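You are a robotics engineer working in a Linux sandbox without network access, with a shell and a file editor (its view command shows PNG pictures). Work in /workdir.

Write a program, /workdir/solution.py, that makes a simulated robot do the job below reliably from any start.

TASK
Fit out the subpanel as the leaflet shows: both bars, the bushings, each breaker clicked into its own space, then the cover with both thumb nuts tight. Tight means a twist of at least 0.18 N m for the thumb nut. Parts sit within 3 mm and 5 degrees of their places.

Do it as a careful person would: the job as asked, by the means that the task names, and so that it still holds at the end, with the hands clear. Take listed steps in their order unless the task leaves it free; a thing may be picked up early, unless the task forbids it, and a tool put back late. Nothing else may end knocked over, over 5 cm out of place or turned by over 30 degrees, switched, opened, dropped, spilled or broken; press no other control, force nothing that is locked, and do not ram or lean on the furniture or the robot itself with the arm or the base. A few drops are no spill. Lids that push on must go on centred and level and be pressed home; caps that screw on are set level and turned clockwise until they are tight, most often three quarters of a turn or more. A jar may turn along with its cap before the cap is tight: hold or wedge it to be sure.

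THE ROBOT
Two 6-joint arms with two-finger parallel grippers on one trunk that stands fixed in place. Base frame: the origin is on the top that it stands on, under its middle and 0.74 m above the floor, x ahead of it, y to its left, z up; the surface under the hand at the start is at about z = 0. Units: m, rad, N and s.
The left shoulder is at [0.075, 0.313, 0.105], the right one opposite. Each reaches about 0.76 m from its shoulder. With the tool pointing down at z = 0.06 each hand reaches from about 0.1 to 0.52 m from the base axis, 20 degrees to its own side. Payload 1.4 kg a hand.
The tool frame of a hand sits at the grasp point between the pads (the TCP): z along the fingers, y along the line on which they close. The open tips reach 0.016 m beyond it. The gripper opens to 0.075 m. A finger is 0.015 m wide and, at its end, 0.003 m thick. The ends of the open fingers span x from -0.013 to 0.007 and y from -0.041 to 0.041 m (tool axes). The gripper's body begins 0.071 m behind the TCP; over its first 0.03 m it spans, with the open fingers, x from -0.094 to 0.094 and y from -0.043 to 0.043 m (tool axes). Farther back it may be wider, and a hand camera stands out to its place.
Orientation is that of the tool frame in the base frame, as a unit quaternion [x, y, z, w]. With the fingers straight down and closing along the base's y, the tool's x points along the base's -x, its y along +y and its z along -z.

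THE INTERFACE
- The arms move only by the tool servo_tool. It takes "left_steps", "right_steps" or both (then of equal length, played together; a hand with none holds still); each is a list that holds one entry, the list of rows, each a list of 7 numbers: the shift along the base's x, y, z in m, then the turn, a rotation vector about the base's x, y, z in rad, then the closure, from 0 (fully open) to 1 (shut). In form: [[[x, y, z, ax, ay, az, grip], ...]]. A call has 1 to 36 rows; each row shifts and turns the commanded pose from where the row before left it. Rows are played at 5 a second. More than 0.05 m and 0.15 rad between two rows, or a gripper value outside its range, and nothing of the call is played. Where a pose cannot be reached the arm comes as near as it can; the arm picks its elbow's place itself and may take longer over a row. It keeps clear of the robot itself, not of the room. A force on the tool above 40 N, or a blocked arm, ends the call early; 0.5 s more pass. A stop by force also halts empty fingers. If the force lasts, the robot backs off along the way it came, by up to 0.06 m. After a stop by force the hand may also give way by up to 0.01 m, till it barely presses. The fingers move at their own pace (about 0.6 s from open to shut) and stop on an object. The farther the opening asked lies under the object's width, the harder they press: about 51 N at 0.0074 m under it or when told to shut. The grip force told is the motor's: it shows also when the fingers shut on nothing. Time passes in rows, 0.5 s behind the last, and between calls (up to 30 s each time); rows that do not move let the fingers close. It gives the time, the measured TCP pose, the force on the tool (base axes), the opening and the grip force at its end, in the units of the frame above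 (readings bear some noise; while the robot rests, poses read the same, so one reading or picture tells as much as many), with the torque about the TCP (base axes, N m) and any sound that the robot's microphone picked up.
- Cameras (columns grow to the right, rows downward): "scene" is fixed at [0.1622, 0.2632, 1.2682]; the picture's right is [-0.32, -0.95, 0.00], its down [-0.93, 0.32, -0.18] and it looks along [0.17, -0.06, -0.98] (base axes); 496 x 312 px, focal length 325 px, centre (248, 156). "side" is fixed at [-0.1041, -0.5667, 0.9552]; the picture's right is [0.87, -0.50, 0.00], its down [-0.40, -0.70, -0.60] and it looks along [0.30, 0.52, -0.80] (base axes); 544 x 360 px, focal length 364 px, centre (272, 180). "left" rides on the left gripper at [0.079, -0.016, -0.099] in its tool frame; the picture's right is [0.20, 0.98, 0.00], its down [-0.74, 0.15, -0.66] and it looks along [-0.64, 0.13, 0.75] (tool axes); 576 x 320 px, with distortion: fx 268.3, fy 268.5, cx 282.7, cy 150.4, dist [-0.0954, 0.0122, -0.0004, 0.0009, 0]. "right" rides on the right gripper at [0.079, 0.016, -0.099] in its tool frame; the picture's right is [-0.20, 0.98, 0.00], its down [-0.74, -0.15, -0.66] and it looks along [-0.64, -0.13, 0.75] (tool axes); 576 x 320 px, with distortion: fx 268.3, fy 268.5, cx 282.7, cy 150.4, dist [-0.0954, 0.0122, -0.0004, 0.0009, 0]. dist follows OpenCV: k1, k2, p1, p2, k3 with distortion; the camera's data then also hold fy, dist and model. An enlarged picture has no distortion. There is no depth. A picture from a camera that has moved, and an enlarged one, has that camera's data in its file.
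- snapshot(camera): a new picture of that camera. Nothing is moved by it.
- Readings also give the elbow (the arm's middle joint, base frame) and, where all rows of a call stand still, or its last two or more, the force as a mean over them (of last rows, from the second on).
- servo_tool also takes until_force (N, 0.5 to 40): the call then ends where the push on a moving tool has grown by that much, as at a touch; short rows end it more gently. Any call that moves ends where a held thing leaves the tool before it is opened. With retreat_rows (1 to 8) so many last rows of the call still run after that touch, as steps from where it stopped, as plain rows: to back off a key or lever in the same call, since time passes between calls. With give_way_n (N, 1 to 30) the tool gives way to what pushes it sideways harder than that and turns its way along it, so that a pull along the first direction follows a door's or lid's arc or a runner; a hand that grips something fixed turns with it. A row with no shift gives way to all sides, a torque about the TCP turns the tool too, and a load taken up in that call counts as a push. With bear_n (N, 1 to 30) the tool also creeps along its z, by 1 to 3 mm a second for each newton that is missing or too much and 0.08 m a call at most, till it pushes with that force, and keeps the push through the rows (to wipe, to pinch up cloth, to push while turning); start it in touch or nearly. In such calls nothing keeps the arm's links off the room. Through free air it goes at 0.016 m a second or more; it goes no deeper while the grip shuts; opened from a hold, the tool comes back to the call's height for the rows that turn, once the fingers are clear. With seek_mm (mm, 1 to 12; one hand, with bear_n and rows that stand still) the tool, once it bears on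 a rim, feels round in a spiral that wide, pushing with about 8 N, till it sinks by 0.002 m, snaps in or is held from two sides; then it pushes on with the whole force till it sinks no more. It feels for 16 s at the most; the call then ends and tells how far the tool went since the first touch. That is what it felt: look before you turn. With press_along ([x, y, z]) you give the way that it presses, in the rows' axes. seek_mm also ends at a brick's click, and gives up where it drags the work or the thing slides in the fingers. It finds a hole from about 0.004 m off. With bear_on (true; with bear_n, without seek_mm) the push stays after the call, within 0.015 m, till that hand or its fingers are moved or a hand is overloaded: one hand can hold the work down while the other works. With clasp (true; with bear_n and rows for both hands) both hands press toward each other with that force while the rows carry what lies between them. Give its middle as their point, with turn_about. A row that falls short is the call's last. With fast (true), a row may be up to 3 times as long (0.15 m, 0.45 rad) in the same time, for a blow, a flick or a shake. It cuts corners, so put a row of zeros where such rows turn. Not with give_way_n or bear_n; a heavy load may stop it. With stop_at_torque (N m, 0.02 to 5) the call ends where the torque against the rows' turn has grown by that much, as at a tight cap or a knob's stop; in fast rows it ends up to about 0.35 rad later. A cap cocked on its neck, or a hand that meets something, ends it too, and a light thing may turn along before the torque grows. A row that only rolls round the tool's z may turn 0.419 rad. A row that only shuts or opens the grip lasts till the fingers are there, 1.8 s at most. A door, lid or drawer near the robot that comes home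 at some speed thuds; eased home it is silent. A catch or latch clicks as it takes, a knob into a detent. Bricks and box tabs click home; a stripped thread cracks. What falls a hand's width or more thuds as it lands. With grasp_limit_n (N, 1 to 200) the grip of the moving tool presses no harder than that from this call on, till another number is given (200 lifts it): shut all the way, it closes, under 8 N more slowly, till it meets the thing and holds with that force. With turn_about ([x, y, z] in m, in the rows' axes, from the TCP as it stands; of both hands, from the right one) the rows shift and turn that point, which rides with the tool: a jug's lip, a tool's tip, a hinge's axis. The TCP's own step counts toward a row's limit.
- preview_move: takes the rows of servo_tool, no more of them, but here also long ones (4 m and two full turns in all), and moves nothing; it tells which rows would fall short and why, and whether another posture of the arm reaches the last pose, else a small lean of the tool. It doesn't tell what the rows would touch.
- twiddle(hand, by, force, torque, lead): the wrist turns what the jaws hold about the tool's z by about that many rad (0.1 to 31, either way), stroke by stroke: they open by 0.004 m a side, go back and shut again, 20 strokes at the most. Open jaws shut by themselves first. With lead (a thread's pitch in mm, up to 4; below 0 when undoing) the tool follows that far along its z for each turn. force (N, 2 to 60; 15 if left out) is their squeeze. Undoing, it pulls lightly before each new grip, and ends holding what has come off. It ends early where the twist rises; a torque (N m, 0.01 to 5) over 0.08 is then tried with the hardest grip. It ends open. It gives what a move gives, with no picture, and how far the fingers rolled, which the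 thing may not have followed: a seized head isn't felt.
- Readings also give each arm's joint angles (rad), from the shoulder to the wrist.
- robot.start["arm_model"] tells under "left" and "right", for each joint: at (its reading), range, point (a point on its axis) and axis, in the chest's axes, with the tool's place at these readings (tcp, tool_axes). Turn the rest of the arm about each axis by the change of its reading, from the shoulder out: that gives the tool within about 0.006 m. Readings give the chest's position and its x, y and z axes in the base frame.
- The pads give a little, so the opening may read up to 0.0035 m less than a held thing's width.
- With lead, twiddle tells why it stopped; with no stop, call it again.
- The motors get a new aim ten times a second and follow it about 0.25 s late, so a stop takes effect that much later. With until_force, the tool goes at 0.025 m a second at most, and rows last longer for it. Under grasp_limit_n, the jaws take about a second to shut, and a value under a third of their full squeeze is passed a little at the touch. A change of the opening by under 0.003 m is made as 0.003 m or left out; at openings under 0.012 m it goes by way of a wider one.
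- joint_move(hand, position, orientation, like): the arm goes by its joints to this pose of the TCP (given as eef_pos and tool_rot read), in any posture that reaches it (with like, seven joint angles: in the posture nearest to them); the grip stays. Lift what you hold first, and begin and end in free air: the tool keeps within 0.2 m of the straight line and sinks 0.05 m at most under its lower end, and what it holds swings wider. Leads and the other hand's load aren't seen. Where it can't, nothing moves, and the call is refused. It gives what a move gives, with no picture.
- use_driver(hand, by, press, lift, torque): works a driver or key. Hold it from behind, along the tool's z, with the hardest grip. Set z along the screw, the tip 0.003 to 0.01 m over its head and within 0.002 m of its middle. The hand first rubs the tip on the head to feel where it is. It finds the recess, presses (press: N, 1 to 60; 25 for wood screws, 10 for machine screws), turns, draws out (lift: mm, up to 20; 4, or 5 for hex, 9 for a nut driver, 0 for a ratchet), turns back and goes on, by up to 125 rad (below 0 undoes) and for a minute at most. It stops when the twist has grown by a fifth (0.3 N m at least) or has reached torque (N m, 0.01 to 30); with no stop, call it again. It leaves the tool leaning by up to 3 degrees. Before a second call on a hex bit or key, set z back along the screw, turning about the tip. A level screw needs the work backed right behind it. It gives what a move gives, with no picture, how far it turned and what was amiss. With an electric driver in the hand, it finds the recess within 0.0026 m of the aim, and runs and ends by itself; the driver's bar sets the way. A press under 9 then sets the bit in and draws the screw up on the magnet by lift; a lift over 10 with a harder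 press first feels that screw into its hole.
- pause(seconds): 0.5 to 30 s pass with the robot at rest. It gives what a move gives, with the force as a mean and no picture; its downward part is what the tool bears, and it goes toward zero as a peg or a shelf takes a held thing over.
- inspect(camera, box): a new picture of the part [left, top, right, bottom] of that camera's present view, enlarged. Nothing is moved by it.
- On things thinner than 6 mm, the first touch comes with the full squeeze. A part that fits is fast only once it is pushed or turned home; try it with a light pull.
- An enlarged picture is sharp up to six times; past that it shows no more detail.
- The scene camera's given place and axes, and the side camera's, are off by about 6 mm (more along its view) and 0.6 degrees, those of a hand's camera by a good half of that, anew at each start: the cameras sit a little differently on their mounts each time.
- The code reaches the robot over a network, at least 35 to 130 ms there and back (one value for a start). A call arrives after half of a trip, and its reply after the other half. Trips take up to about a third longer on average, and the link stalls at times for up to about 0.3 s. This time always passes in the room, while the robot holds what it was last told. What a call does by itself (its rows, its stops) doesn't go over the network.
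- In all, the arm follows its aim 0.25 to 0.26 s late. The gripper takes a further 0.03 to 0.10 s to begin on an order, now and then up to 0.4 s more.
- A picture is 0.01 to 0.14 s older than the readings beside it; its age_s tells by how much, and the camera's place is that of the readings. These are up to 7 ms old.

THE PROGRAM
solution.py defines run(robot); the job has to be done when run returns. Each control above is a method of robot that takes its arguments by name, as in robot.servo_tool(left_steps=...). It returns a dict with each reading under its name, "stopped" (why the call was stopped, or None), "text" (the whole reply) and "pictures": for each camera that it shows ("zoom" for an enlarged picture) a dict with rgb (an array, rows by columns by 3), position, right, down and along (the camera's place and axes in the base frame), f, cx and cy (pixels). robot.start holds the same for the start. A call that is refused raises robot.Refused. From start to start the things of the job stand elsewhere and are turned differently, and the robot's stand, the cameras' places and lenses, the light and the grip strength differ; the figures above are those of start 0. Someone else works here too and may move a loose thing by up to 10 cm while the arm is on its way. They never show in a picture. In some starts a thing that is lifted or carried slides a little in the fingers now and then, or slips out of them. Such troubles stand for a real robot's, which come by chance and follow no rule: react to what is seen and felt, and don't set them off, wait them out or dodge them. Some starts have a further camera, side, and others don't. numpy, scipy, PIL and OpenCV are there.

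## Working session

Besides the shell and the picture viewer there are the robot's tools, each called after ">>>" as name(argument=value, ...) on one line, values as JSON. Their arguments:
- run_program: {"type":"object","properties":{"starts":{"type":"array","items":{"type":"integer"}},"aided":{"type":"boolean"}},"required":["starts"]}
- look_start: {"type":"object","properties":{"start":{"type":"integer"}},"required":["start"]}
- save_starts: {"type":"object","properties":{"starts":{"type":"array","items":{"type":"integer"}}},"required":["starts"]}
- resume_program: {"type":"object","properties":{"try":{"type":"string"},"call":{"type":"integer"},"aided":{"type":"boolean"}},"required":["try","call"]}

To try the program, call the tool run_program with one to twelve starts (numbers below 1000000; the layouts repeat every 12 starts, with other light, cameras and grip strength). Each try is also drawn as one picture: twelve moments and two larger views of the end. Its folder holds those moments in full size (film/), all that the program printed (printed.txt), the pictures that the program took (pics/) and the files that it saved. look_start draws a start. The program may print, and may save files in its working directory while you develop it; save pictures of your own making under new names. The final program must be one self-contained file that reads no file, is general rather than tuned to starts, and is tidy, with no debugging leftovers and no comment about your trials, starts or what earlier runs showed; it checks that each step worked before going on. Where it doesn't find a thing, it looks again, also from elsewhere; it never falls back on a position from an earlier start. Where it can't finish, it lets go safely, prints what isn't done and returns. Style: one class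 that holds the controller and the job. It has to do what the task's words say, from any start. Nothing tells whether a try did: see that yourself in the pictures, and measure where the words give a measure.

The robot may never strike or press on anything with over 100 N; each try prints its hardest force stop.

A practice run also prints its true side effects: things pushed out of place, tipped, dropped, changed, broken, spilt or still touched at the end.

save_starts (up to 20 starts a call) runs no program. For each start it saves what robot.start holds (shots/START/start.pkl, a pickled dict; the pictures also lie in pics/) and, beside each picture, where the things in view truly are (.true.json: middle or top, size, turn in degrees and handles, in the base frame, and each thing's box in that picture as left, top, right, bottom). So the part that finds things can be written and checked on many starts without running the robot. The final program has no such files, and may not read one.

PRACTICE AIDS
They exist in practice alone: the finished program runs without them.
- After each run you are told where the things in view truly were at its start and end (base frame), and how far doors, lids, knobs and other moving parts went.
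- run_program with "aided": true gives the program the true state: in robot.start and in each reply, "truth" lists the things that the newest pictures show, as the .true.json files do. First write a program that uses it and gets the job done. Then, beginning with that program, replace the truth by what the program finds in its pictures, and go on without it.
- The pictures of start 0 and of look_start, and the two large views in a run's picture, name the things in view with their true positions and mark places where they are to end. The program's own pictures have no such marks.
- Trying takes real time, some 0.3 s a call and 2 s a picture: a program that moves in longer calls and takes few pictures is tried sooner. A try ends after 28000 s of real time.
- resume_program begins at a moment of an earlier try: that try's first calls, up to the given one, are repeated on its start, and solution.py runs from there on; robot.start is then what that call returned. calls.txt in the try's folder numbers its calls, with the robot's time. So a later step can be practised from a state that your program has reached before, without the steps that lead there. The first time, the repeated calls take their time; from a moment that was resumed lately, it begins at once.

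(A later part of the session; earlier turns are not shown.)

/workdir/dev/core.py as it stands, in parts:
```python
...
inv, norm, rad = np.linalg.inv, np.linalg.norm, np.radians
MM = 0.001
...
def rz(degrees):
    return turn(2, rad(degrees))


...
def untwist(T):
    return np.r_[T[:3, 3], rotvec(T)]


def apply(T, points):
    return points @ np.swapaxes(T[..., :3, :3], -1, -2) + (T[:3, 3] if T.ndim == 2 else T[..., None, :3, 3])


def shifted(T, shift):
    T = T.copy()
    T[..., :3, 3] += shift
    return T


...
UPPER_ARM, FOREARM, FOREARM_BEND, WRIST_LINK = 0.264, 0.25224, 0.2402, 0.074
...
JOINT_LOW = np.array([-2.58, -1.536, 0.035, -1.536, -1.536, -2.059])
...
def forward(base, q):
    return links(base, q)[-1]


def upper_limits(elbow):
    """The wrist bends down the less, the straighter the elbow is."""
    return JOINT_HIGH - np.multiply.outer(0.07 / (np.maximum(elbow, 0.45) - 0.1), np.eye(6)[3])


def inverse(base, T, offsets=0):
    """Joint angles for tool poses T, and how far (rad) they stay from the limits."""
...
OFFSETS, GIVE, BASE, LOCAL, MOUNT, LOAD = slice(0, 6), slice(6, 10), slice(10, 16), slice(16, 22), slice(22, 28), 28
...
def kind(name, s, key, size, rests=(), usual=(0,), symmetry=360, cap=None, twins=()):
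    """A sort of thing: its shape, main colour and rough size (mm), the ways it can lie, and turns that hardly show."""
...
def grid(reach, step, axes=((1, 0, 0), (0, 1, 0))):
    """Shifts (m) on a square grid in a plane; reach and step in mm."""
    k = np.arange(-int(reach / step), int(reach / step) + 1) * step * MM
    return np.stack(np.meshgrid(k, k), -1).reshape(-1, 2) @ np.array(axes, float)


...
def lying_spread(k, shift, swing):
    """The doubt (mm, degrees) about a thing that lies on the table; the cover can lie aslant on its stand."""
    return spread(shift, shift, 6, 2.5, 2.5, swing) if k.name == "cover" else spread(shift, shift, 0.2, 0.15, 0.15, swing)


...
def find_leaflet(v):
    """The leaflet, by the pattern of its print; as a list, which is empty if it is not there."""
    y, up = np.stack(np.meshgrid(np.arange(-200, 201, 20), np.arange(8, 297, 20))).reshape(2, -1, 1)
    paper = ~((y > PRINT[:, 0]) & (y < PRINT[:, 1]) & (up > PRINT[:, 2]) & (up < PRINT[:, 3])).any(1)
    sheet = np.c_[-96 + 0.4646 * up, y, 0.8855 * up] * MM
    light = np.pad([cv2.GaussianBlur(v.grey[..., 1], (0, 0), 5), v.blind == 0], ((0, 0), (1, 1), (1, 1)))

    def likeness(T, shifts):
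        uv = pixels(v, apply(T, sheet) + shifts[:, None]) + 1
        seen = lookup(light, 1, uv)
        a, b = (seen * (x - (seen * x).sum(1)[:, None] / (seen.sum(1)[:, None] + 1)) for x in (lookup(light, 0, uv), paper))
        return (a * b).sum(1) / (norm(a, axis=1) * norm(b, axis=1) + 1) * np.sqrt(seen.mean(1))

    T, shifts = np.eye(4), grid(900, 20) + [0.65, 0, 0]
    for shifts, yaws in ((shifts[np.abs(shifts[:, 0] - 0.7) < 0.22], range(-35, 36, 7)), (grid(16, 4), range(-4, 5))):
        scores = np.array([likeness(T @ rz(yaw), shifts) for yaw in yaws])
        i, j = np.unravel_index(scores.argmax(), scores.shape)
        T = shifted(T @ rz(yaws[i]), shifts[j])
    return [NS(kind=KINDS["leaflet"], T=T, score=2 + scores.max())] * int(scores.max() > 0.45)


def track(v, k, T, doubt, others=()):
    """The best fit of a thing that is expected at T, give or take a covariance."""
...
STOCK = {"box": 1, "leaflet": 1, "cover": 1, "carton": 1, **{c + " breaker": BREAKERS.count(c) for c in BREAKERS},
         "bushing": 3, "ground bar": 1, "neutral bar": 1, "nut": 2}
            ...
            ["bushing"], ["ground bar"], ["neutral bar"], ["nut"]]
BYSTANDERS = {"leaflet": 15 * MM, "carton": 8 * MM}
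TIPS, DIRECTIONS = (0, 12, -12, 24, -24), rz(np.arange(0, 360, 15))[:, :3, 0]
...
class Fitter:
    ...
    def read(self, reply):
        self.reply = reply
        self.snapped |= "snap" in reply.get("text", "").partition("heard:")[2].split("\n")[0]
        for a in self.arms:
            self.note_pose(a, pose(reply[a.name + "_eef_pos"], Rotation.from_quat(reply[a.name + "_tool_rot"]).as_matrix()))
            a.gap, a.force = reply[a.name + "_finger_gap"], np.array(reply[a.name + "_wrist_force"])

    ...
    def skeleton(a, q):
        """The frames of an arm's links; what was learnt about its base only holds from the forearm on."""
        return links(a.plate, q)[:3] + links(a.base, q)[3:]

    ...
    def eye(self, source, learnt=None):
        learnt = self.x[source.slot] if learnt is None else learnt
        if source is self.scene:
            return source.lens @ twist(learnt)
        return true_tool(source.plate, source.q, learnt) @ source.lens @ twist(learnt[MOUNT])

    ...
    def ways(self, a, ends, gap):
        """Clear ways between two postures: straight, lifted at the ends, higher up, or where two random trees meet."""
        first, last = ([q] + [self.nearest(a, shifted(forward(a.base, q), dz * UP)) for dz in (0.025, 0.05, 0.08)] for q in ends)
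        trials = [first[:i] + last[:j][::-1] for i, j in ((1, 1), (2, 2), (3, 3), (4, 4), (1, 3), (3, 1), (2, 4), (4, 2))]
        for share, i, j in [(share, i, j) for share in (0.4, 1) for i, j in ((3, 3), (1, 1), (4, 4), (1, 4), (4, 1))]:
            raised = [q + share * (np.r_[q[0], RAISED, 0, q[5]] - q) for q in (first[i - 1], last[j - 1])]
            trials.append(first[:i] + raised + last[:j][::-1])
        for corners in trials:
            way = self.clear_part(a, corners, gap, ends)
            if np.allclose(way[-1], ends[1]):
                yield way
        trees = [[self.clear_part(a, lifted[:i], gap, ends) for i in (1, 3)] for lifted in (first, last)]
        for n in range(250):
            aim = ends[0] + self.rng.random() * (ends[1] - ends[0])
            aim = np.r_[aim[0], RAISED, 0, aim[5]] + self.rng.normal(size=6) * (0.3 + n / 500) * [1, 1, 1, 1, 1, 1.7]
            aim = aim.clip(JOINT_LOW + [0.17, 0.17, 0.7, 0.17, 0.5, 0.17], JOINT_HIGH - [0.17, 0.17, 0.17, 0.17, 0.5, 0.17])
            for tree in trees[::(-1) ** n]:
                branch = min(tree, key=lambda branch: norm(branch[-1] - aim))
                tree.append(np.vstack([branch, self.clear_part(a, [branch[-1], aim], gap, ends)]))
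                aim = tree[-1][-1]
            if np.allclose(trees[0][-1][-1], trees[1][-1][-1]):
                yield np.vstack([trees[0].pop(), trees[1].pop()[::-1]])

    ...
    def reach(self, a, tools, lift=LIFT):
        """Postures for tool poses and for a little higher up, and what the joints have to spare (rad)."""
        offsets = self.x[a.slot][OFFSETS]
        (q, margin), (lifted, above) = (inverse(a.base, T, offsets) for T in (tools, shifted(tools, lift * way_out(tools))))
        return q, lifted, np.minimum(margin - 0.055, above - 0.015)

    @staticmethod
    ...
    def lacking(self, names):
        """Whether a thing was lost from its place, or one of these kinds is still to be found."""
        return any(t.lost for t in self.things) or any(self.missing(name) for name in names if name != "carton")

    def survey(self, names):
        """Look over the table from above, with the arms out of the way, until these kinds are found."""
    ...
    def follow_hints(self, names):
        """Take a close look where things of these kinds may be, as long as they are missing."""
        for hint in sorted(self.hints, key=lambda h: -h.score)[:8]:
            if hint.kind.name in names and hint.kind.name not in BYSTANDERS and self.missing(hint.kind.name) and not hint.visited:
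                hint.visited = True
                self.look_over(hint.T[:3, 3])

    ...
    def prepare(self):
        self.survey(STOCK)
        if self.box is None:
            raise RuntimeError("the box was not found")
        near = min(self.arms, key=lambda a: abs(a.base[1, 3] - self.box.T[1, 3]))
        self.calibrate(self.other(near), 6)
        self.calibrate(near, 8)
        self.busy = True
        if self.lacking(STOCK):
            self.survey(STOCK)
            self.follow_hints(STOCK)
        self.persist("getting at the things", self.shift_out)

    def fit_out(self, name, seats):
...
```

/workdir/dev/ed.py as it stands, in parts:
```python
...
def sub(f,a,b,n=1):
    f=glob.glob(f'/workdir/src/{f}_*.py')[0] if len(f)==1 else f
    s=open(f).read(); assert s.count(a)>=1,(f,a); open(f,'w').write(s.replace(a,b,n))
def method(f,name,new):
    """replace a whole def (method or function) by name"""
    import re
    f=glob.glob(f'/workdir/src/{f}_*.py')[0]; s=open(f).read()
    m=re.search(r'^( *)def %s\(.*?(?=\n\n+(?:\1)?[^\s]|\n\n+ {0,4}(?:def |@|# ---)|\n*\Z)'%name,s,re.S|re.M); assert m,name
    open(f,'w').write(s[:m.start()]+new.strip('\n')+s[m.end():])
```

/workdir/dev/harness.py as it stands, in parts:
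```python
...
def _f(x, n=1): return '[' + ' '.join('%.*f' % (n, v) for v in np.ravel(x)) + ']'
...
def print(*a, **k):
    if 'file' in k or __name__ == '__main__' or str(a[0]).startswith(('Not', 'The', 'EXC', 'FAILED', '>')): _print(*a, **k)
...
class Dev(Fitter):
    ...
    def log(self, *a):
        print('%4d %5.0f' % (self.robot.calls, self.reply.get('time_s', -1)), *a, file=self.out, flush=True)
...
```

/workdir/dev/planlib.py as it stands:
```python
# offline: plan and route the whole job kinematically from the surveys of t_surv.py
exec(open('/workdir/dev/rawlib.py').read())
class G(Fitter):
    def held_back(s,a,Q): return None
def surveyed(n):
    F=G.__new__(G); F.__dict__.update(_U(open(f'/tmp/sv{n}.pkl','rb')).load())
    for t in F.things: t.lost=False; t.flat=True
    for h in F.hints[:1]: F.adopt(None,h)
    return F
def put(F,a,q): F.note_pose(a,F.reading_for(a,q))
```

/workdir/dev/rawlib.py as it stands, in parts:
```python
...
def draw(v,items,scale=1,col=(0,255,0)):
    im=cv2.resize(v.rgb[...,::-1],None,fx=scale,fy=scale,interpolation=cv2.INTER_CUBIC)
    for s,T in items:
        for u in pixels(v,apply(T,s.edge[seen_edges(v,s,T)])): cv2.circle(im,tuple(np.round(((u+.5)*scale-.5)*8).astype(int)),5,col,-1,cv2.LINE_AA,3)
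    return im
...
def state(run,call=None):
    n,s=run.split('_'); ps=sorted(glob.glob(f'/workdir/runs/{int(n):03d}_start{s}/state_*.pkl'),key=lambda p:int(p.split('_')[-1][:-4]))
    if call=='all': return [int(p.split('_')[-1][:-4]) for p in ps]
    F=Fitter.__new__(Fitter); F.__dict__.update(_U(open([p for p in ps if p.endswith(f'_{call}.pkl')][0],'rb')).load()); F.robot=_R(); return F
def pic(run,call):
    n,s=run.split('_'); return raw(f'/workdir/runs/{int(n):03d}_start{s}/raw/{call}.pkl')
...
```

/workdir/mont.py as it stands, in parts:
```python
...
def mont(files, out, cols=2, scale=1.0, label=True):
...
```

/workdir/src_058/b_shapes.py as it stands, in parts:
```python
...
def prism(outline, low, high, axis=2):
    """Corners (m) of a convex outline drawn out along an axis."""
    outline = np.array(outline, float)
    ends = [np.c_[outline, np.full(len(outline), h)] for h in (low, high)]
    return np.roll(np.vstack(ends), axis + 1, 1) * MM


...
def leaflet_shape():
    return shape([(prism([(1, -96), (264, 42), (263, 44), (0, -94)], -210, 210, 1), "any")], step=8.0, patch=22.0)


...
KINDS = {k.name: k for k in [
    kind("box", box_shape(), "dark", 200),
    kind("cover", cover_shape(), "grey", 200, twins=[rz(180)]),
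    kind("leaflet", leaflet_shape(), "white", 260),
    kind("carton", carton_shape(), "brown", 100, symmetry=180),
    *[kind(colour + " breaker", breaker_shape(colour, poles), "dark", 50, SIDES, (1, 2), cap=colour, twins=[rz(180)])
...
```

```bash
cd /workdir/dev; export OMP_NUM_THREADS=1 OPENBLAS_NUM_THREADS=1; grep -h "CAL [lr]" ../runs/05[7-9]*/log.txt | sed 's/.*\] \[\([^]]*\)\]\[.*\] \[.*/\1/' | tr '\n' ';'; echo; cat > t_leaf.py <<'E'
exec(open('/workdir/dev/planlib.py').read())
ims=[]
for d in sorted(glob.glob('/workdir/runs/05[7-9]_*')):
    n,s=d.split('/')[-1].split('_start'); run=f'{int(n)}_{s}'
    cs=state(run,'all'); F=state(run,cs[0]); lf=[t for t in F.things if t.kind.name=='leaflet'][0]
    c=[int(l.split()[0]) for l in open(d+'/log.txt') if 'PIC scene' in l and int(l.split()[0])>=cs[0]][0]
    v=pic(run,c); f=find_leaflet(v)[0]; g=track(v,lf.kind,f.T,lying_spread(lf.kind,6,2)); tr=[t for t in v.d.truth if 'leaflet' in t['name']]
    yaw=lambda T:np.degrees(np.arctan2(T[1,0],T[0,0]))
    print(run,int(s)%12,'old-new',_f((lf.T-f.T)[:2,3]/MM,0),'%.0f'%(yaw(lf.T)-yaw(f.T)),'track-new',_f((g.T-f.T)[:2,3]/MM,0),'%.1f n%d m%.2f'%(yaw(g.T)-yaw(f.T),g.count,g.match),
      *(['truth in new',_f(apply(inv(f.T),np.array(tr[0]['centre']))[:2]/MM,0),'in track',_f(apply(inv(g.T),np.array(tr[0]['centre']))[:2]/MM,0),tr[0].get('size')] if tr else []))
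E
python3 t_leaf.py; sed -n 168,345p ../src/e_body.py
```

```text
16.2 -0.8 -4.5;8.5 -5.0 -2.5;3.1 -3.8 -0.1;-9.3 -8.1 1.3;17.2 3.3 -4.5;22.7 7.9 -3.0;-3.3 6.4 3.9;14.4 -0.6 -3.1;12.4 1.9 -2.9;-1.1 -1.0 0.4;0.7 -1.7 -1.9;19.4 -1.0 -6.6;18.5 0.3 -4.1;9.6 -4.6 -1.4;-2.1 -0.1 -1.3;-4.2 -0.4 0.6;18.2 -1.1 -4.5;3.0 1.3 -0.0;16.5 4.1 -4.1;5.4 -0.8 -2.8;-2.4 -4.4 -1.3;20.5 -5.0 -5.9;2.1 2.9 -0.8;10.5 -2.6 -2.2;7.7 -3.4 0.0;-5.1 -6.8 0.2;18.6 6.8 -2.9;23.8 10.6 -3.0;-3.2 3.4 1.0;9.5 -2.3 -2.6;-2.9 0.1 0.0;18.5 2.0 -3.9;13.8 0.9 -3.2;-1.4 -4.0 1.0;-18.4 3.2 3.6;18.5 1.1 -6.0;
57_300 0 old-new [-20 -4] 0 track-new [-11 0] -0.6 n226 m0.76
57_301 1 old-new [-4 -4] 0 track-new [-9 -0] -0.9 n115 m0.92
57_304 4 old-new [-4 4] 0 track-new [3 0] -0.6 n232 m0.61
57_305 5 old-new [8 4] -0 track-new [4 2] -0.0 n241 m0.65
57_308 8 old-new [-8 12] 0 track-new [-10 -3] -1.0 n183 m0.63
57_310 10 old-new [0 12] -1 track-new [-2 -2] -0.3 n192 m0.56
58_312 0 old-new [-4 0] 0 track-new [-8 1] 0.2 n219 m0.75
58_314 2 old-new [4 0] 0 track-new [2 2] -0.8 n270 m0.71
58_315 3 old-new [-16 208] 2 track-new [2 1] -2.0 n130 m0.46
58_318 6 old-new [0 12] 0 track-new [2 -1] -0.2 n232 m0.65
58_322 10 old-new [0 8] 0 track-new [-2 -1] -0.1 n182 m0.63
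58_323 11 old-new [-4 0] 0 track-new [-7 -2] 0.0 n191 m0.75
59_325 1 old-new [16 -4] 0 track-new [4 3] -0.1 n232 m0.63
59_328 4 old-new [-4 16] 0 track-new [-9 -2] -0.3 n164 m0.72
59_329 5 old-new [0 -16] 0 track-new [-10 2] -0.9 n230 m0.76
59_331 7 old-new [4 8] 0 track-new [-10 1] -0.3 n232 m0.71
59_332 8 old-new [-12 0] 0 track-new [-11 -0] -0.2 n117 m0.90
59_333 9 old-new [8 8] 0 track-new [1 3] -0.5 n270 m0.67

def way_out(T):
    """The shift, one unit high, by which open fingers come off a thing: upward along their pads."""
    up = UP - T[..., 2:3, 1] * T[..., :3, 1]
    return up / np.maximum(up[..., 2:], 0.5)


# ---------------------------------------------------------------- ways to hold things

OPEN, SPARE = 0.075, 10 * MM


def grasps_of(s, axis, width, aim, depth, limits, rolls, towards=2, cost=0.0, steepest=-1):
    """Grasps (tool poses in a thing's frame) that close along one of its axes, rolled about that axis.

    Unrolled, the fingers come down the axis named by towards. Their tips lie some depth beyond the aim and
    within the limits (mm). Grasps rolled no more than steepest also serve to fit the thing into its place.
    """
    closing, found = np.eye(3)[axis], []
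    tip, opened = np.array([(-7, 0, 16), (5, 0, 16)]) * MM, finger_points(width * MM + SPARE, 2 * MM)
    for roll in rolls:
        for y in (closing, -closing):
            z = rot(closing * rad(roll)) @ -np.eye(3)[towards]
            G = pose(np.zeros(3), np.c_[np.cross(y, z), y, z])
            G = shifted(G, np.array(aim) * MM - apply(G, np.array([-2.5, 0, 16 - depth]) * MM))
            low, high = np.array(limits[0]) * MM - apply(G, tip).min(0), np.array(limits[1]) * MM - apply(G, tip).max(0)
            G = shifted(G, np.where(low > high, (low + high) / 2, np.clip(0, low, high)))
            for lift in np.arange(0, 4, 0.5):
                if from_solids(s.solids, s.hulls, apply(mm(z=lift) @ G, opened), 0.01).min() > 3.2 * MM:
                    G = mm(z=lift) @ G
                    found.append(NS(G=G, pick=G, width=width * MM, opening=width * MM + SPARE, axis=axis, odd=False,
                                    cost=cost + 0.08 * lift, fitting=(roll / 50) ** 2 if abs(roll) <= steepest else np.inf))
                    break
    return found


def ways_to_hold(k):
    s, upright, around = k.shape, range(-60, 61, 10), range(-180, 180, 20)
    half, both_ways = s.corners[:, 1].max() / MM, [*upright, 135, 180, 225]
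    if k.family == "breaker":
        sides = [roll for roll in range(-180, 180, 15) if abs(abs(roll) - 90) <= 45]
        return (grasps_of(s, 0, 40, (0, 0, 55), 6, [(0, 3.5 - half, 49.5), (0, half - 3.5, 70)], range(-120, 121, 6), steepest=18)
                + grasps_of(s, 1, 2 * half, (0, 0, 36), 4, [(-34, 0, 3), (34, 0, 44)], range(-120, 121, 20), cost=0.1)
                + [g for x in (-29, 29) for g in grasps_of(s, 2, 46, (x, 0, 23), 6, [(-36, 3.5 - half, 23), (36, half - 3.5, 23)],
                                                          sides, towards=0, cost=0.5)])
    if k.family == "bar":
        return (grasps_of(s, 1, 14, (0, 0, 7.5), 5, [(-40, 0, 3), (40, 0, 12)], both_ways, steepest=30)
                + grasps_of(s, 2, 15, (0, 0, 7.5), 4, [(-40, -4, 7.5), (40, 4, 7.5)], range(-180, 180, 15), towards=1, cost=0.3)
                + [g for x in (-1, 1) for g in grasps_of(s, 1, 14, (34 * x, 0, 7.5), 5, [(-44, 0, 3), (44, 0, 12)], (20 * x, 33 * x), cost=0.6)])
    if k.family == "bushing":
        return (grasps_of(s, 1, 16, (0, 0, 13), 7, [(-13, 0, 4), (13, 0, 22)], sorted({*upright, *around}), steepest=40)
                + grasps_of(s, 0, 32, (0, 0, 20), 4, [(0, -5, 14), (0, 5, 23)], range(-180, 180, 5), cost=0.3, steepest=50))
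    if k.family == "nut":
        one = grasps_of(s, 1, 25.4, (0, 0, 8), 4, [(-9, 0, 4), (9, 0, 11)], sorted({*upright, *around}), steepest=0)
        for g in one:
            g.G[:2, 3] *= np.isinf(g.fitting)
        return [NS(**{**vars(g), "G": rz(yaw) @ g.G, "pick": rz(yaw) @ g.G}) for yaw in range(0, 180, 30) for g in one]
    return grasps_of(s, 0, 8, (-14, 0, 13), 8, [(-14, -25, 5.5), (-14, 25, 20)], upright, steepest=30)


def grips_of(k):
    """The blocks of a thing that fingers can close on: axis, and least and greatest x, y and z (mm)."""
    half = k.shape.corners[:, 1].max() / MM
    return {"breaker": [(0, (-20, -half, 46), (20, half, 60)), (1, (-37, -half, 0), (37, half, 46)),
                        (2, (20, -half, 0), (37, half, 46)), (2, (-37, -half, 0), (-20, half, 46)),
                        (2, (-20, -half, 0), (2, half, 60))],
            "bar": [(axis, (-45, -7, 0), (45, 7, 15)) for axis in (1, 2)],
            "bushing": [(axis, (-16, -8, 0), (16, 8, 26)) for axis in range(3)],
            "nut": [(1, (-6, -12.7, 3), (6, 12.7, 15)), (2, (-9, -9, 0), (9, 9, 15))],
            "cover": [(0, (-18, -30, 2), (-10, 30, 22))]}[k.family]


def axes_of(y, z):
    """Poses at the origin, by their y and z axes."""
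    T = np.tile(np.eye(4), (len(y), 1, 1))
    T[:, :3, :3] = np.stack([np.cross(y, z), y, z], -1)
    return T


def touches(k, place, draws, drag=False):
    """Ways to set fingertips on the top of a thing, in the form of grasps, from rows of numbers between -1 and 1.

    A row tells where on the top, how the tool leans and is turned, whether the shut tips or one open finger touch, and
    the way to drag. For that the tips stand behind the middle and point a little ahead, or else the thing would tip.
    """
    s, found = k.shape, []
    top = apply(place, s.spot[s.facing @ place[2, :3] > 0.5])
    top = top[top[:, 2] > top[:, 2].max() - 2 * MM]
    for mode, (opening, sides) in enumerate(((OPEN, (-1,)), (0.0, (-1, 1)), (OPEN, (1,)))):
        rows = draws[np.digitize(draws[:, 5], (-0.33, 0.33)) == mode]
        directions = turn(2, 3.5 * rows[:, 6])[:, :3, 0]
        best = top.mean(0) - drag * np.minimum(0.7 * ((top.mean(0) - top) @ directions.T).max(0), 8 * MM)[:, None] * directions
        wanted = best[:, :2] + rows[:, :2] * np.ptp(top, axis=0)[:2] / 2
        spots = top[norm(wanted[:, None] - top[:, :2], axis=2).argmin(1)]
        spots += (best - spots) * (0.6 if k.name == "nut" else 0.3)
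        tools = turn(0, rows[:, 2]) @ turn(1, rows[:, 3]) @ DOWN @ turn(2, 3.5 * rows[:, 4])
        tips = apply(tools, np.vstack([finger(side, opening, 0, 1) for side in sides]))
        weights = np.exp(-(tips @ (UP + 0.25 * drag * directions)[..., None]) / MM)
        tools[:, :3, 3] = spots - (weights * tips).sum(1) / weights.sum(1)
        points = apply(tools, np.vstack([finger(side, opening) for side in (-1, 1)]))
        points[points[..., 2] > top[0, 2] - 1.5 * MM] += UP
        free = clearance([(s, place, 0)], points, np.zeros(points.shape[1]), 0.01) > 6 * MM if len(rows) else []
        costs = 2 * (2 + tools[:, 2, 2]) + (norm(spots - best, axis=1) / (0.005 if drag else 0.015)) ** 2 + 5 * opening \
            + 5 * drag * np.maximum(0.1 - (tools[:, :3, 2] * directions).sum(1), 0)
        found += [NS(G=G, pick=G, opening=opening, direction=direction, cost=cost, draw=row, on_top=True)
                  for G, direction, cost, row in zip(inv(place) @ tools[free], directions[free], costs[free], rows[free])]
    return found


def shoves(k, place, draws):
    """Ways to set fingertips just behind a thing, in the form of grasps, from rows of numbers between -1 and 1.

    A row tells how high up, how the tool leans and is turned, which finger pushes, toward where, and how far the hand is open.
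    """
    corners, centre = apply(place, k.shape.corners), apply(place, k.shape.centre)
    bottom, top, fingers = corners[:, 2].min(), corners[:, 2].max(), finger_points(1e-6, 3 * MM)
    heights = bottom + 9 * MM + draws[:, 0].clip(0) * max(top - bottom - 14 * MM, 0)
    fingers = fingers[fingers[:, 2] > -0.04]
    openings, directions = (OPEN * (0.6 + 0.8 * draws[:, 7])).clip(0, OPEN), turn(2, 3.5 * draws[:, 6])[:, :3, 0]
    tools = turn(0, draws[:, 2]) @ turn(1, draws[:, 3]) @ DOWN @ turn(2, 3.5 * draws[:, 4])
    points = apply(tools, fingers + np.sign(fingers) * [0, 0.5, 0] * openings[:, None, None])
    pushing = (fingers[:, 1] * draws[:, 5:6] > 0) | (openings[:, None] == 0)
    tools[:, 2, 3] = heights - np.where(pushing, points[..., 2], np.inf).min(1)
    ahead = np.where(pushing & (points[..., 2] + tools[:, 2:3, 3] < top + MM), np.einsum("npi,ni->np", points, directions), -np.inf)
    weights = np.exp((ahead - ahead.max(1, keepdims=True)) / (2 * MM))[..., None]
    front = (weights * points).sum(1) / weights.sum(1)
    back = ((corners - centre) @ directions.T).min(0) - 3.5 * MM - ahead.max(1) + (front * directions).sum(1)
    tools[:, :2, 3] = (centre + back[:, None] * directions - front)[:, :2]
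    points += tools[:, None, :3, 3]
    free = (points[..., 2].min(1) > 3 * MM) & (clearance([(k.shape, place, 0)], points, np.zeros(len(fingers)), 0.01) > 2 * MM)
    costs = 1 + tools[:, 2, 2] + 20 * (heights - bottom)
    return [NS(G=G, pick=G, opening=openings[i], direction=directions[i], cost=costs[i], draw=draws[i], on_top=False)
            for i, G in zip(np.flatnonzero(free), inv(place) @ tools[free])]


def pokes(bar, k, place, direction):
    """Poses of a bar that slants down over a thing, with its end behind it and ready to draw it in a direction."""
    corners, found = apply(place, k.shape.corners), []
    for slant in (45, 52, 60):
        T = turn(2, np.arctan2(direction[1], direction[0])) @ ry(-slant)
        T = shifted(T, (5 * MM - apply(T, bar.shape.corners)[:, 2].min()) * UP + apply(place, k.shape.centre) * [1, 1, 0])
        edges = apply(T, bar.shape.edge)
        front = (edges[edges[:, 2] < corners[:, 2].max() + MM] @ direction).max()
        found.append(shifted(T, ((corners @ direction).min() - front - 4 * MM) * direction))
    return found


def odd_grasps(k, place, draws):
    """Grasps for a thing that lies awkwardly, from rows of numbers between -1 and 1. Askew fingers square it up.

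    A row tells where on a face, how the tool leans, how it is skewed, and which block of the thing it closes on.
    """
    found, blocks = [], [(*grip, flip) for grip in grips_of(k) for flip in (-1, 1) if abs(place[2, grip[0]]) < 0.8]
    pad = np.array([(x, 0, z) for z in np.arange(15.3, -12, -1.5) for x in np.arange(4.3, -7 - 0.75 * (16 - z), -2)]) * MM
    fingers = finger_points(1e-6, 3 * MM)
    fingers = fingers[fingers[:, 2] > -0.04]
    for n, (axis, low, high, flip) in enumerate(blocks):
        rows = draws[np.digitize(draws[:, 5], np.linspace(-1, 1, len(blocks) + 1)[1:-1]) == n]
        low, high = np.array(low) * MM, np.array(high) * MM
        width, thin = high[axis] - low[axis], high[axis] - low[axis] < 0.017
        spin = turn(2, rows[:, 6] * np.pi / 2 * (k.family == "nut" and axis == 1))
        z = -(turn(0, rows[:, 2]) @ turn(1, rows[:, 3]))[:, :3, 2]
        y = flip * (turn(2, rows[:, 4] * (0.8 if thin else 0.4)) @ place @ spin)[:, :3, axis]
        y = np.cross(z, np.cross(UP, y))
        G = inv(place @ spin) @ axes_of(y / norm(y, axis=1)[:, None], z)
        aim = (low + high) / 2 + np.insert(rows[:, :2], axis, 0, 1) * (high - low) / 2
        G[:, :3, 3] = aim - G[:, :3, :3] @ [-0.001, 0, 0.016]
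        askew, areas = np.arccos(np.abs(G[:, axis, 1]).clip(0.3, 1)), []
        for side in (-1, 1):
            points = apply(G, pad) + side * G[:, None, :3, 1] * (width / 2 / np.cos(askew))[:, None, None]
            areas.append(3 * np.delete((points > low) & (points < high), axis, -1).all(-1).sum(1))
        area = np.min(areas, 0)
        opening = np.minimum(width / np.cos(askew) + 0.018 * np.tan(askew) + (8 + 3 * rows[:, 7]) * MM, OPEN)
        i = np.flatnonzero((area > 25) & (askew < rad(50 if thin else 35)))
        points = apply(spin[i] @ G[i], fingers + np.sign(fingers) * [0, 0.5, 0] * opening[i, None, None])
        room = clearance([(k.shape, np.eye(4), 0)], points, np.zeros(len(fingers)), 0.01) if len(i) else np.zeros(0)
        cost = 1 + (askew[i] / rad(25 if thin else 15)) ** 2 + 60 / area[i] + 10 * norm(aim[i] - k.shape.centre, axis=1) \
            + 4 * np.exp(-room / (1.2 * MM))
```

```bash
cd /workdir/dev; export OMP_NUM_THREADS=1 OPENBLAS_NUM_THREADS=1; grep -h "ADOPT leaflet" ../runs/05[7-9]*/log.txt | awk '{printf "%s:%s ", $1, $NF}'; echo; python3 - <<'E'
exec(open('/workdir/dev/planlib.py').read())
ims=[]
for run,tr,yw in (('59_328',[0.612,-0.313,0.133],-85),('59_329',[0.662,-0.437,0.133],-94),('59_331',[0.655,-0.265,0.133],-92),('59_333',[0.621,-0.319,0.133],-83),('58_315',None,0),('58_314',None,0)):
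    n,s=run.split('_'); d=f'/workdir/runs/0{n}_start{s}'; cs=state(run,'all'); F=state(run,cs[0]); lf=[t for t in F.things if t.kind.name=='leaflet'][0]
    c=[int(l.split()[0]) for l in open(d+'/log.txt') if 'PIC scene' in l and int(l.split()[0])>=cs[0]][0]
    v=pic(run,c); t=time.process_time(); f=find_leaflet(v)[0]; t=time.process_time()-t; g=track(v,lf.kind,f.T,lying_spread(lf.kind,6,2)); yaw=lambda T:np.degrees(np.arctan2(T[1,0],T[0,0]))
    if tr: print(run,'cpu %.1f score %.2f'%(t,f.score),_f(apply(inv(f.T),np.array(tr))[:2]/MM,0),_f(apply(inv(g.T),np.array(tr))[:2]/MM,0),'%.1f %.1f'%(yaw(f.T)-yw-90,yaw(g.T)-yw-90))
    else: print(run,f.score); ims.append(draw(v,[(lf.kind.shape,g.T)],0.5))
v=pic('58_315',9); F=state('58_315',state('58_315','all')[0]); lf=[t for t in F.things if t.kind.name=='leaflet'][0]; ims.append(draw(v,[(lf.kind.shape,lf.T)],0.5))
mont.mont(ims,'/workdir/v/a.png',3,0.75)
E
```

```text
9:2.78 9:2.69 9:2.67 9:2.71 9:2.79 9:2.76 9:2.78 9:2.79 9:2.46 9:2.79 9:2.76 9:2.79 9:2.74 9:2.65 9:2.65 9:2.64 9:2.76 9:2.61 
59_328 cpu 0.4 score 2.80 [-10 -4] [-2 -3] 0.0 -0.3
59_329 cpu 0.4 score 2.77 [-12 6] [-3 4] 1.0 0.1
59_331 cpu 0.4 score 2.79 [-15 -1] [-6 -2] 1.0 0.7
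59_333 cpu 0.5 score 2.77 [-17 3] [-19 -0] 0.0 -0.5
58_315 2.675422
58_314 2.7872138
```

View /workdir/v/a.png

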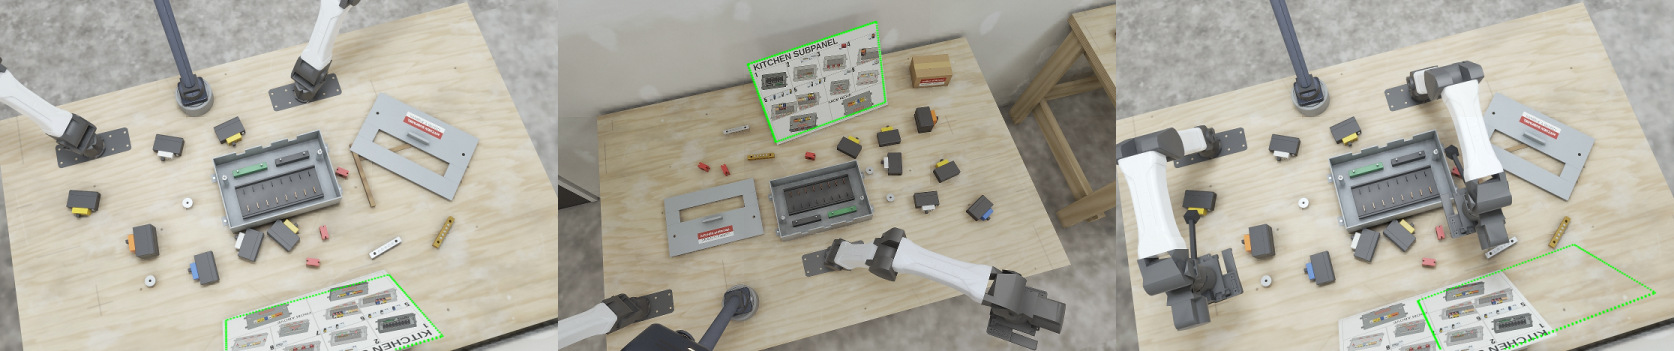

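```bash
cd /workdir/dev; export OMP_NUM_THREADS=1 OPENBLAS_NUM_THREADS=1; python3 - <<'E'
from ed import *
sub('b','''prism([(1, -96), (264, 42), (263, 44), (0, -94)], -210, 210, 1)''','''prism([(1, -96), (264, 42), (263, 44), (0, 92), (0, -94)], -210, 210, 1)''')
sub('d','''np.c_[-96 + 0.4646 * up''','''np.c_[-86 + 0.4646 * up''')
sub('d','''    T, shifts = np.eye(4), grid(900, 20) + [0.65, 0, 0]
    for shifts, yaws in ((shifts[np.abs(shifts[:, 0] - 0.7) < 0.22], range(-35, 36, 7)), (grid(16, 4), range(-4, 5))):
        scores = np.array([likeness(T @ rz(yaw), shifts) for yaw in yaws])
        i, j = np.unravel_index(scores.argmax(), scores.shape)
        T = shifted(T @ rz(yaws[i]), shifts[j])
    return [NS(kind=KINDS["leaflet"], T=T, score=2 + scores.max())] * int(scores.max() > 0.45)
''','''    def best(T, shifts, yaws, count):
        scores = np.array([likeness(T @ rz(yaw), shifts) for yaw in yaws])
        return [NS(kind=KINDS["leaflet"], T=shifted(T @ rz(yaws[i]), shifts[j]), score=scores[i, j])
                for i, j in zip(*np.unravel_index(np.argsort(-scores, axis=None)[:count], scores.shape))]

    places = grid(900, 20) + [0.65, 0, 0]
    rough = best(np.eye(4), places[np.abs(places[:, 0] - 0.7) < 0.22], range(-35, 36, 7), 25)
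    found = max((best(each.T, grid(16, 4), range(-4, 5), 1)[0] for each in rough), key=lambda found: found.score)
    return [found] * int(found.score > 0.45)
''')
sub('f','''"leaflet": 15 * MM''','''"leaflet": 10 * MM''')
sub('h','''        self.busy = True
        if self.lacking(STOCK):
            self.survey(STOCK)
            self.follow_hints(STOCK)
''','''        self.busy = True
        for t in self.things:
            t.lost |= t.kind.name == "leaflet"  # It is found anew, now that the scene camera's seat is known.
        self.survey(STOCK)
        self.follow_hints(STOCK)
''')
method('g','nearest','''
    def spare_reach(self, a, q):
        """How much farther the wrist could get from the shoulder. The readings go on where the arm is already straight."""
        frames = self.skeleton(a, q)
        return UPPER_ARM + FOREARM - 2 * MM - norm((frames[3] - frames[1])[..., :3, 3], axis=-1)

    def nearest(self, a, T):
        """The posture that brings the tool to a place, leaning from the pose as far as the joints need it."""
        def misses(q):
            return np.r_[untwist(inv(T) @ forward(a.base, q)) * np.repeat([60, 1], 3), 200 * min(self.spare_reach(a, q), 0)]

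        offsets, q = self.x[a.slot][OFFSETS], inverse(a.base, T)[0]
        low, high = JOINT_LOW + offsets + [0.05, 0.05, 0.45, 0.05, 0.05, 0.05], upper_limits(q[2]) + offsets - 0.05
        if (q > low).all() and (q < high).all() and self.spare_reach(a, q) > 0:
            return q
        return least_squares(misses, q.clip(low + 0.01, high - 0.01), bounds=(low, high), max_nfev=30).x
''')
sub('g','''        return q, lifted, np.minimum(margin - 0.055, above - 0.015)
''','''        for postures, spare in ((q, margin), (lifted, above)):
            far = (postures[..., 2] < 1) & (spare > -0.15)
            spare[far] = np.minimum(spare[far], 15 * self.spare_reach(a, postures[far]))
        return q, lifted, np.minimum(margin - 0.055, above - 0.015)
''')
sub('g','''JOINT_LOW + [0.17, 0.17, 0.7, 0.17''','''JOINT_LOW + [0.17, 0.17, 0.9, 0.17''')
E
python3 mk.py; python3 - <<'E'
exec(open('/workdir/dev/planlib.py').read())
for d in sorted(glob.glob('/workdir/runs/05[7-9]_*')):
    n,s=d.split('/')[-1].split('_start'); run=f'{int(n)}_{s}'; cs=state(run,'all')
    c=[int(l.split()[0]) for l in open(d+'/log.txt') if 'PIC scene' in l and int(l.split()[0])>=cs[0]][0]
    t=time.process_time(); f,g=[find_leaflet(pic(run,x))[0] for x in (9,c)]
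    print(s,_f((f.T-g.T)[:2,3]/MM,0),'%.2f %.2f'%(f.score,g.score),end='; ')
print('cpu',time.process_time()-t)
E
grep -n "def prism" -A12 ../src/b_shapes.py; cat t_surv.py | head -20
```

```text
300 [-20 -4] 0.78 0.78; 301 [0 -4] 0.69 0.74; 304 [-4 4] 0.67 0.78; 305 [8 0] 0.71 0.77; 308 [-4 12] 0.79 0.80; 310 [0 16] 0.76 0.75; 312 [-8 4] 0.78 0.78; 314 [4 0] 0.79 0.79; 315 [-8 8] 0.67 0.67; 318 [0 12] 0.79 0.78; 322 [0 8] 0.75 0.74; 323 [-8 0] 0.79 0.78; 325 [16 -4] 0.73 0.80; 328 [-8 16] 0.65 0.79; 329 [4 -16] 0.65 0.77; 331 [8 8] 0.63 0.78; 332 [-8 4] 0.76 0.76; 333 [8 8] 0.61 0.78; cpu 1.6360260470000014
5:def prism(outline, low, high, axis=2):
6-    """Corners (m) of a convex outline drawn out along an axis."""
7-    outline = np.array(outline, float)
8-    ends = [np.c_[outline, np.full(len(outline), h)] for h in (low, high)]
9-    return np.roll(np.vstack(ends), axis + 1, 1) * MM
10-
11-
12-def block(x0, x1, y0, y1, z0, z1):
13-    return prism([(x0, y0), (x1, y0), (x1, y1), (x0, y1)], z0, z1)
14-
15-
16-def ring(x, y, radius, corners=12):
17-    a = np.arange(corners) * 2 * np.pi / corners
exec(open('/workdir/dev/rawlib.py').read())
class R:
    Refused=KeyError
    def __init__(s,n): s.start=pickle.load(open(f'/workdir/shots/{n}/start.pkl','rb'))
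class G(Fitter):
    def adopt(s,v,f): f.score and s.ad.append((f.kind.name,f.score)); super().adopt(v,f)
def surveyed(st,say=True):
    F=G(R(st%12)); F.ad=[]; out=[]
    for c in (9,19,29):
        v=pic(f'29_{st}',c)
        if c==9: F.scene.lens=v.T
        v.source=F.scene; v.T=F.eye(F.scene); v.rates=rates(lambda l: untwist(F.eye(F.scene,l)@inv(v.T)),F.x[F.scene.slot]); t=time.time()
        F.check(v); F.search(v); out.append('%d:%.0fs miss%s lost%s'%(c,time.time()-t,[n for n in STOCK if F.missing(n)],[t.kind.name for t in F.things if t.lost]))
        if not F.lacking(STOCK) and not F.missing('carton'): break
    tr=[t for p in glob.glob(f'/workdir/shots/{st%12}/pics/*.true.json') for t in json.load(open(p))['things']]
    odd=[(t.kind.name,_f(t.T[:3,3]/MM,0)) for t in F.things if t.kind.name not in('box','leaflet') and not any(t.kind.name.split()[-1] in x['name'] and norm(apply(t.T,t.kind.shape.centre)-x['centre'])<0.05 for x in tr)]
    if say: print(st,*out,'| big',[(n[:3],round(s,2)) for n,s in F.ad if n in('box','cover','carton')],'untrue',odd,'hints',[(h.kind.name,_f(h.T[:2,3]/MM,0),round(h.score,2)) for h in F.hints],flush=True)
    d=dict(vars(F)); d.pop('robot'); d['reply']={k:v for k,v in F.reply.items() if k!='pictures'}; _P(open(f'/tmp/sv{st%12}.pkl','wb')).dump(d)
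    return F
if __name__=='__main__':
```

```bash
cd /workdir/dev; head -n -32 fish.py | cut -c1-260; cd ../runs; for d in 05[7-9]*; do grep -h -B3 "is not where it was" $d/log.txt | grep "False.*true-err" | head -1 | sed "s/^/$d /; s/n[0-9]* m.*true-err//" | cut -c1-90; done
```

```text
exec(open('/workdir/dev/phys.py').read())
class Sim(Fitter):
    NOISE=1.0
    def held_back(s,a,Q): return None
    def say(s,*a): s.story.append(' '.join(map(str,a)))
    def sync(s,a):
        s.note_pose(a,s.w.tool()); a.gap=s.w.gap(); a.force=-s.w.force
    def play(s,a,poses,origin=None,until_force=40,bear_n=0,**o):
        if s.active is not a: s.active=a; s.w.teleport(a.read,a.gap)
        s.w.d.ctrl[:]=a.opening/2; D=np.eye(4) if origin is None else s.w.aim@inv(origin); stop=None
        if origin is None: s.w.aim=a.read
        for T in poses:
            if s.w.run(0.2,shifted(D@T,-bear_n/3000*UP),40 if bear_n else until_force): stop='force'; break
        s.w.run(0.6 if abs(a.opening-a.gap)>0.002 else 0.15); s.sync(a); return stop
    def travel(s,a,goal,opening=None,alone=False,onward=()):
        if not alone: b=s.other(a); s.note_pose(b,forward(b.base,s.parking(b)))
        if opening is not None and not a.held: a.opening=a.gap=opening
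        way=s.route(a,goal,a.gap,onward)
        pk=s.w.peak
        if a.held:
            for T in forward(a.base,way)[2::3]: s.w.run(0.06,T); s.w.peak=pk
            s.w.run(0.3,forward(a.base,goal)); s.w.run(0.2); s.sync(a); s.w.peak=pk
        else: s.active=a; s.w.teleport(forward(a.base,goal),a.gap); s.sync(a)
    def picture(s,*a): return None
    def at_hand(s,n): return [s.it]
    def put_down(s,a,p): s.say('>'+_f(p[2,:3],0).replace(' ','').replace('-0','0')); super().put_down(a,p)
    def tell_from_twins(s,v,t): return False
    def seen(s):
        t=s.it; T=s.w.thing(); T=about(apply(T,t.kind.shape.centre),s.NOISE*s.luck.normal(size=6)*np.r_[0.001,0.001,0.0012,[rad(2)]*3]*(0.3 if t.parent else 1))@T
        t.flat=t.parent is None and s.on_table(t.kind,s.w.thing()); t.T=inv(s.frame(t.parent))@(settled(t.kind,T) if t.flat else T); t.lost=False
    def look(s,a,first=()): a is not s.scene and a.held or s.seen()
    def observe(s,v,t): s.seen()
    def look_at_load(s,a,v=None):
        if not s.holds(a): raise RuntimeError('left the fingers')
        before=a.held.T; s.seen(); d=distance(before,a.held.T); s.worst=max(s.worst,d[1]); d[1]>12 and s.say('turned%.0f'%d[1])
    def plan(s,*a,**k):
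        if time.process_time()-s.t0>LIM: raise TimeoutError
        return super().plan(*a,**k)
    def take(s,a,t,g):
        s.say('take%d%s'%(g.axis,'o'*g.odd)+('/%.1f'%g.cost)*g.odd); return super().take(a,t,g)
    def shift(s,t):
        r=super().shift(t); s.say('drag' if r else 'nodrag'); return r
    def aim_anew(s,a): a.astray=False
057_start304  561   738   obs orbr T False  [6 -6 -4] tilt 9
059_start328  158   256   obs grba T False  [2 55 1] tilt 0
059_start332  475   714   obs orbr T False  [53 9 -0] tilt 90
```

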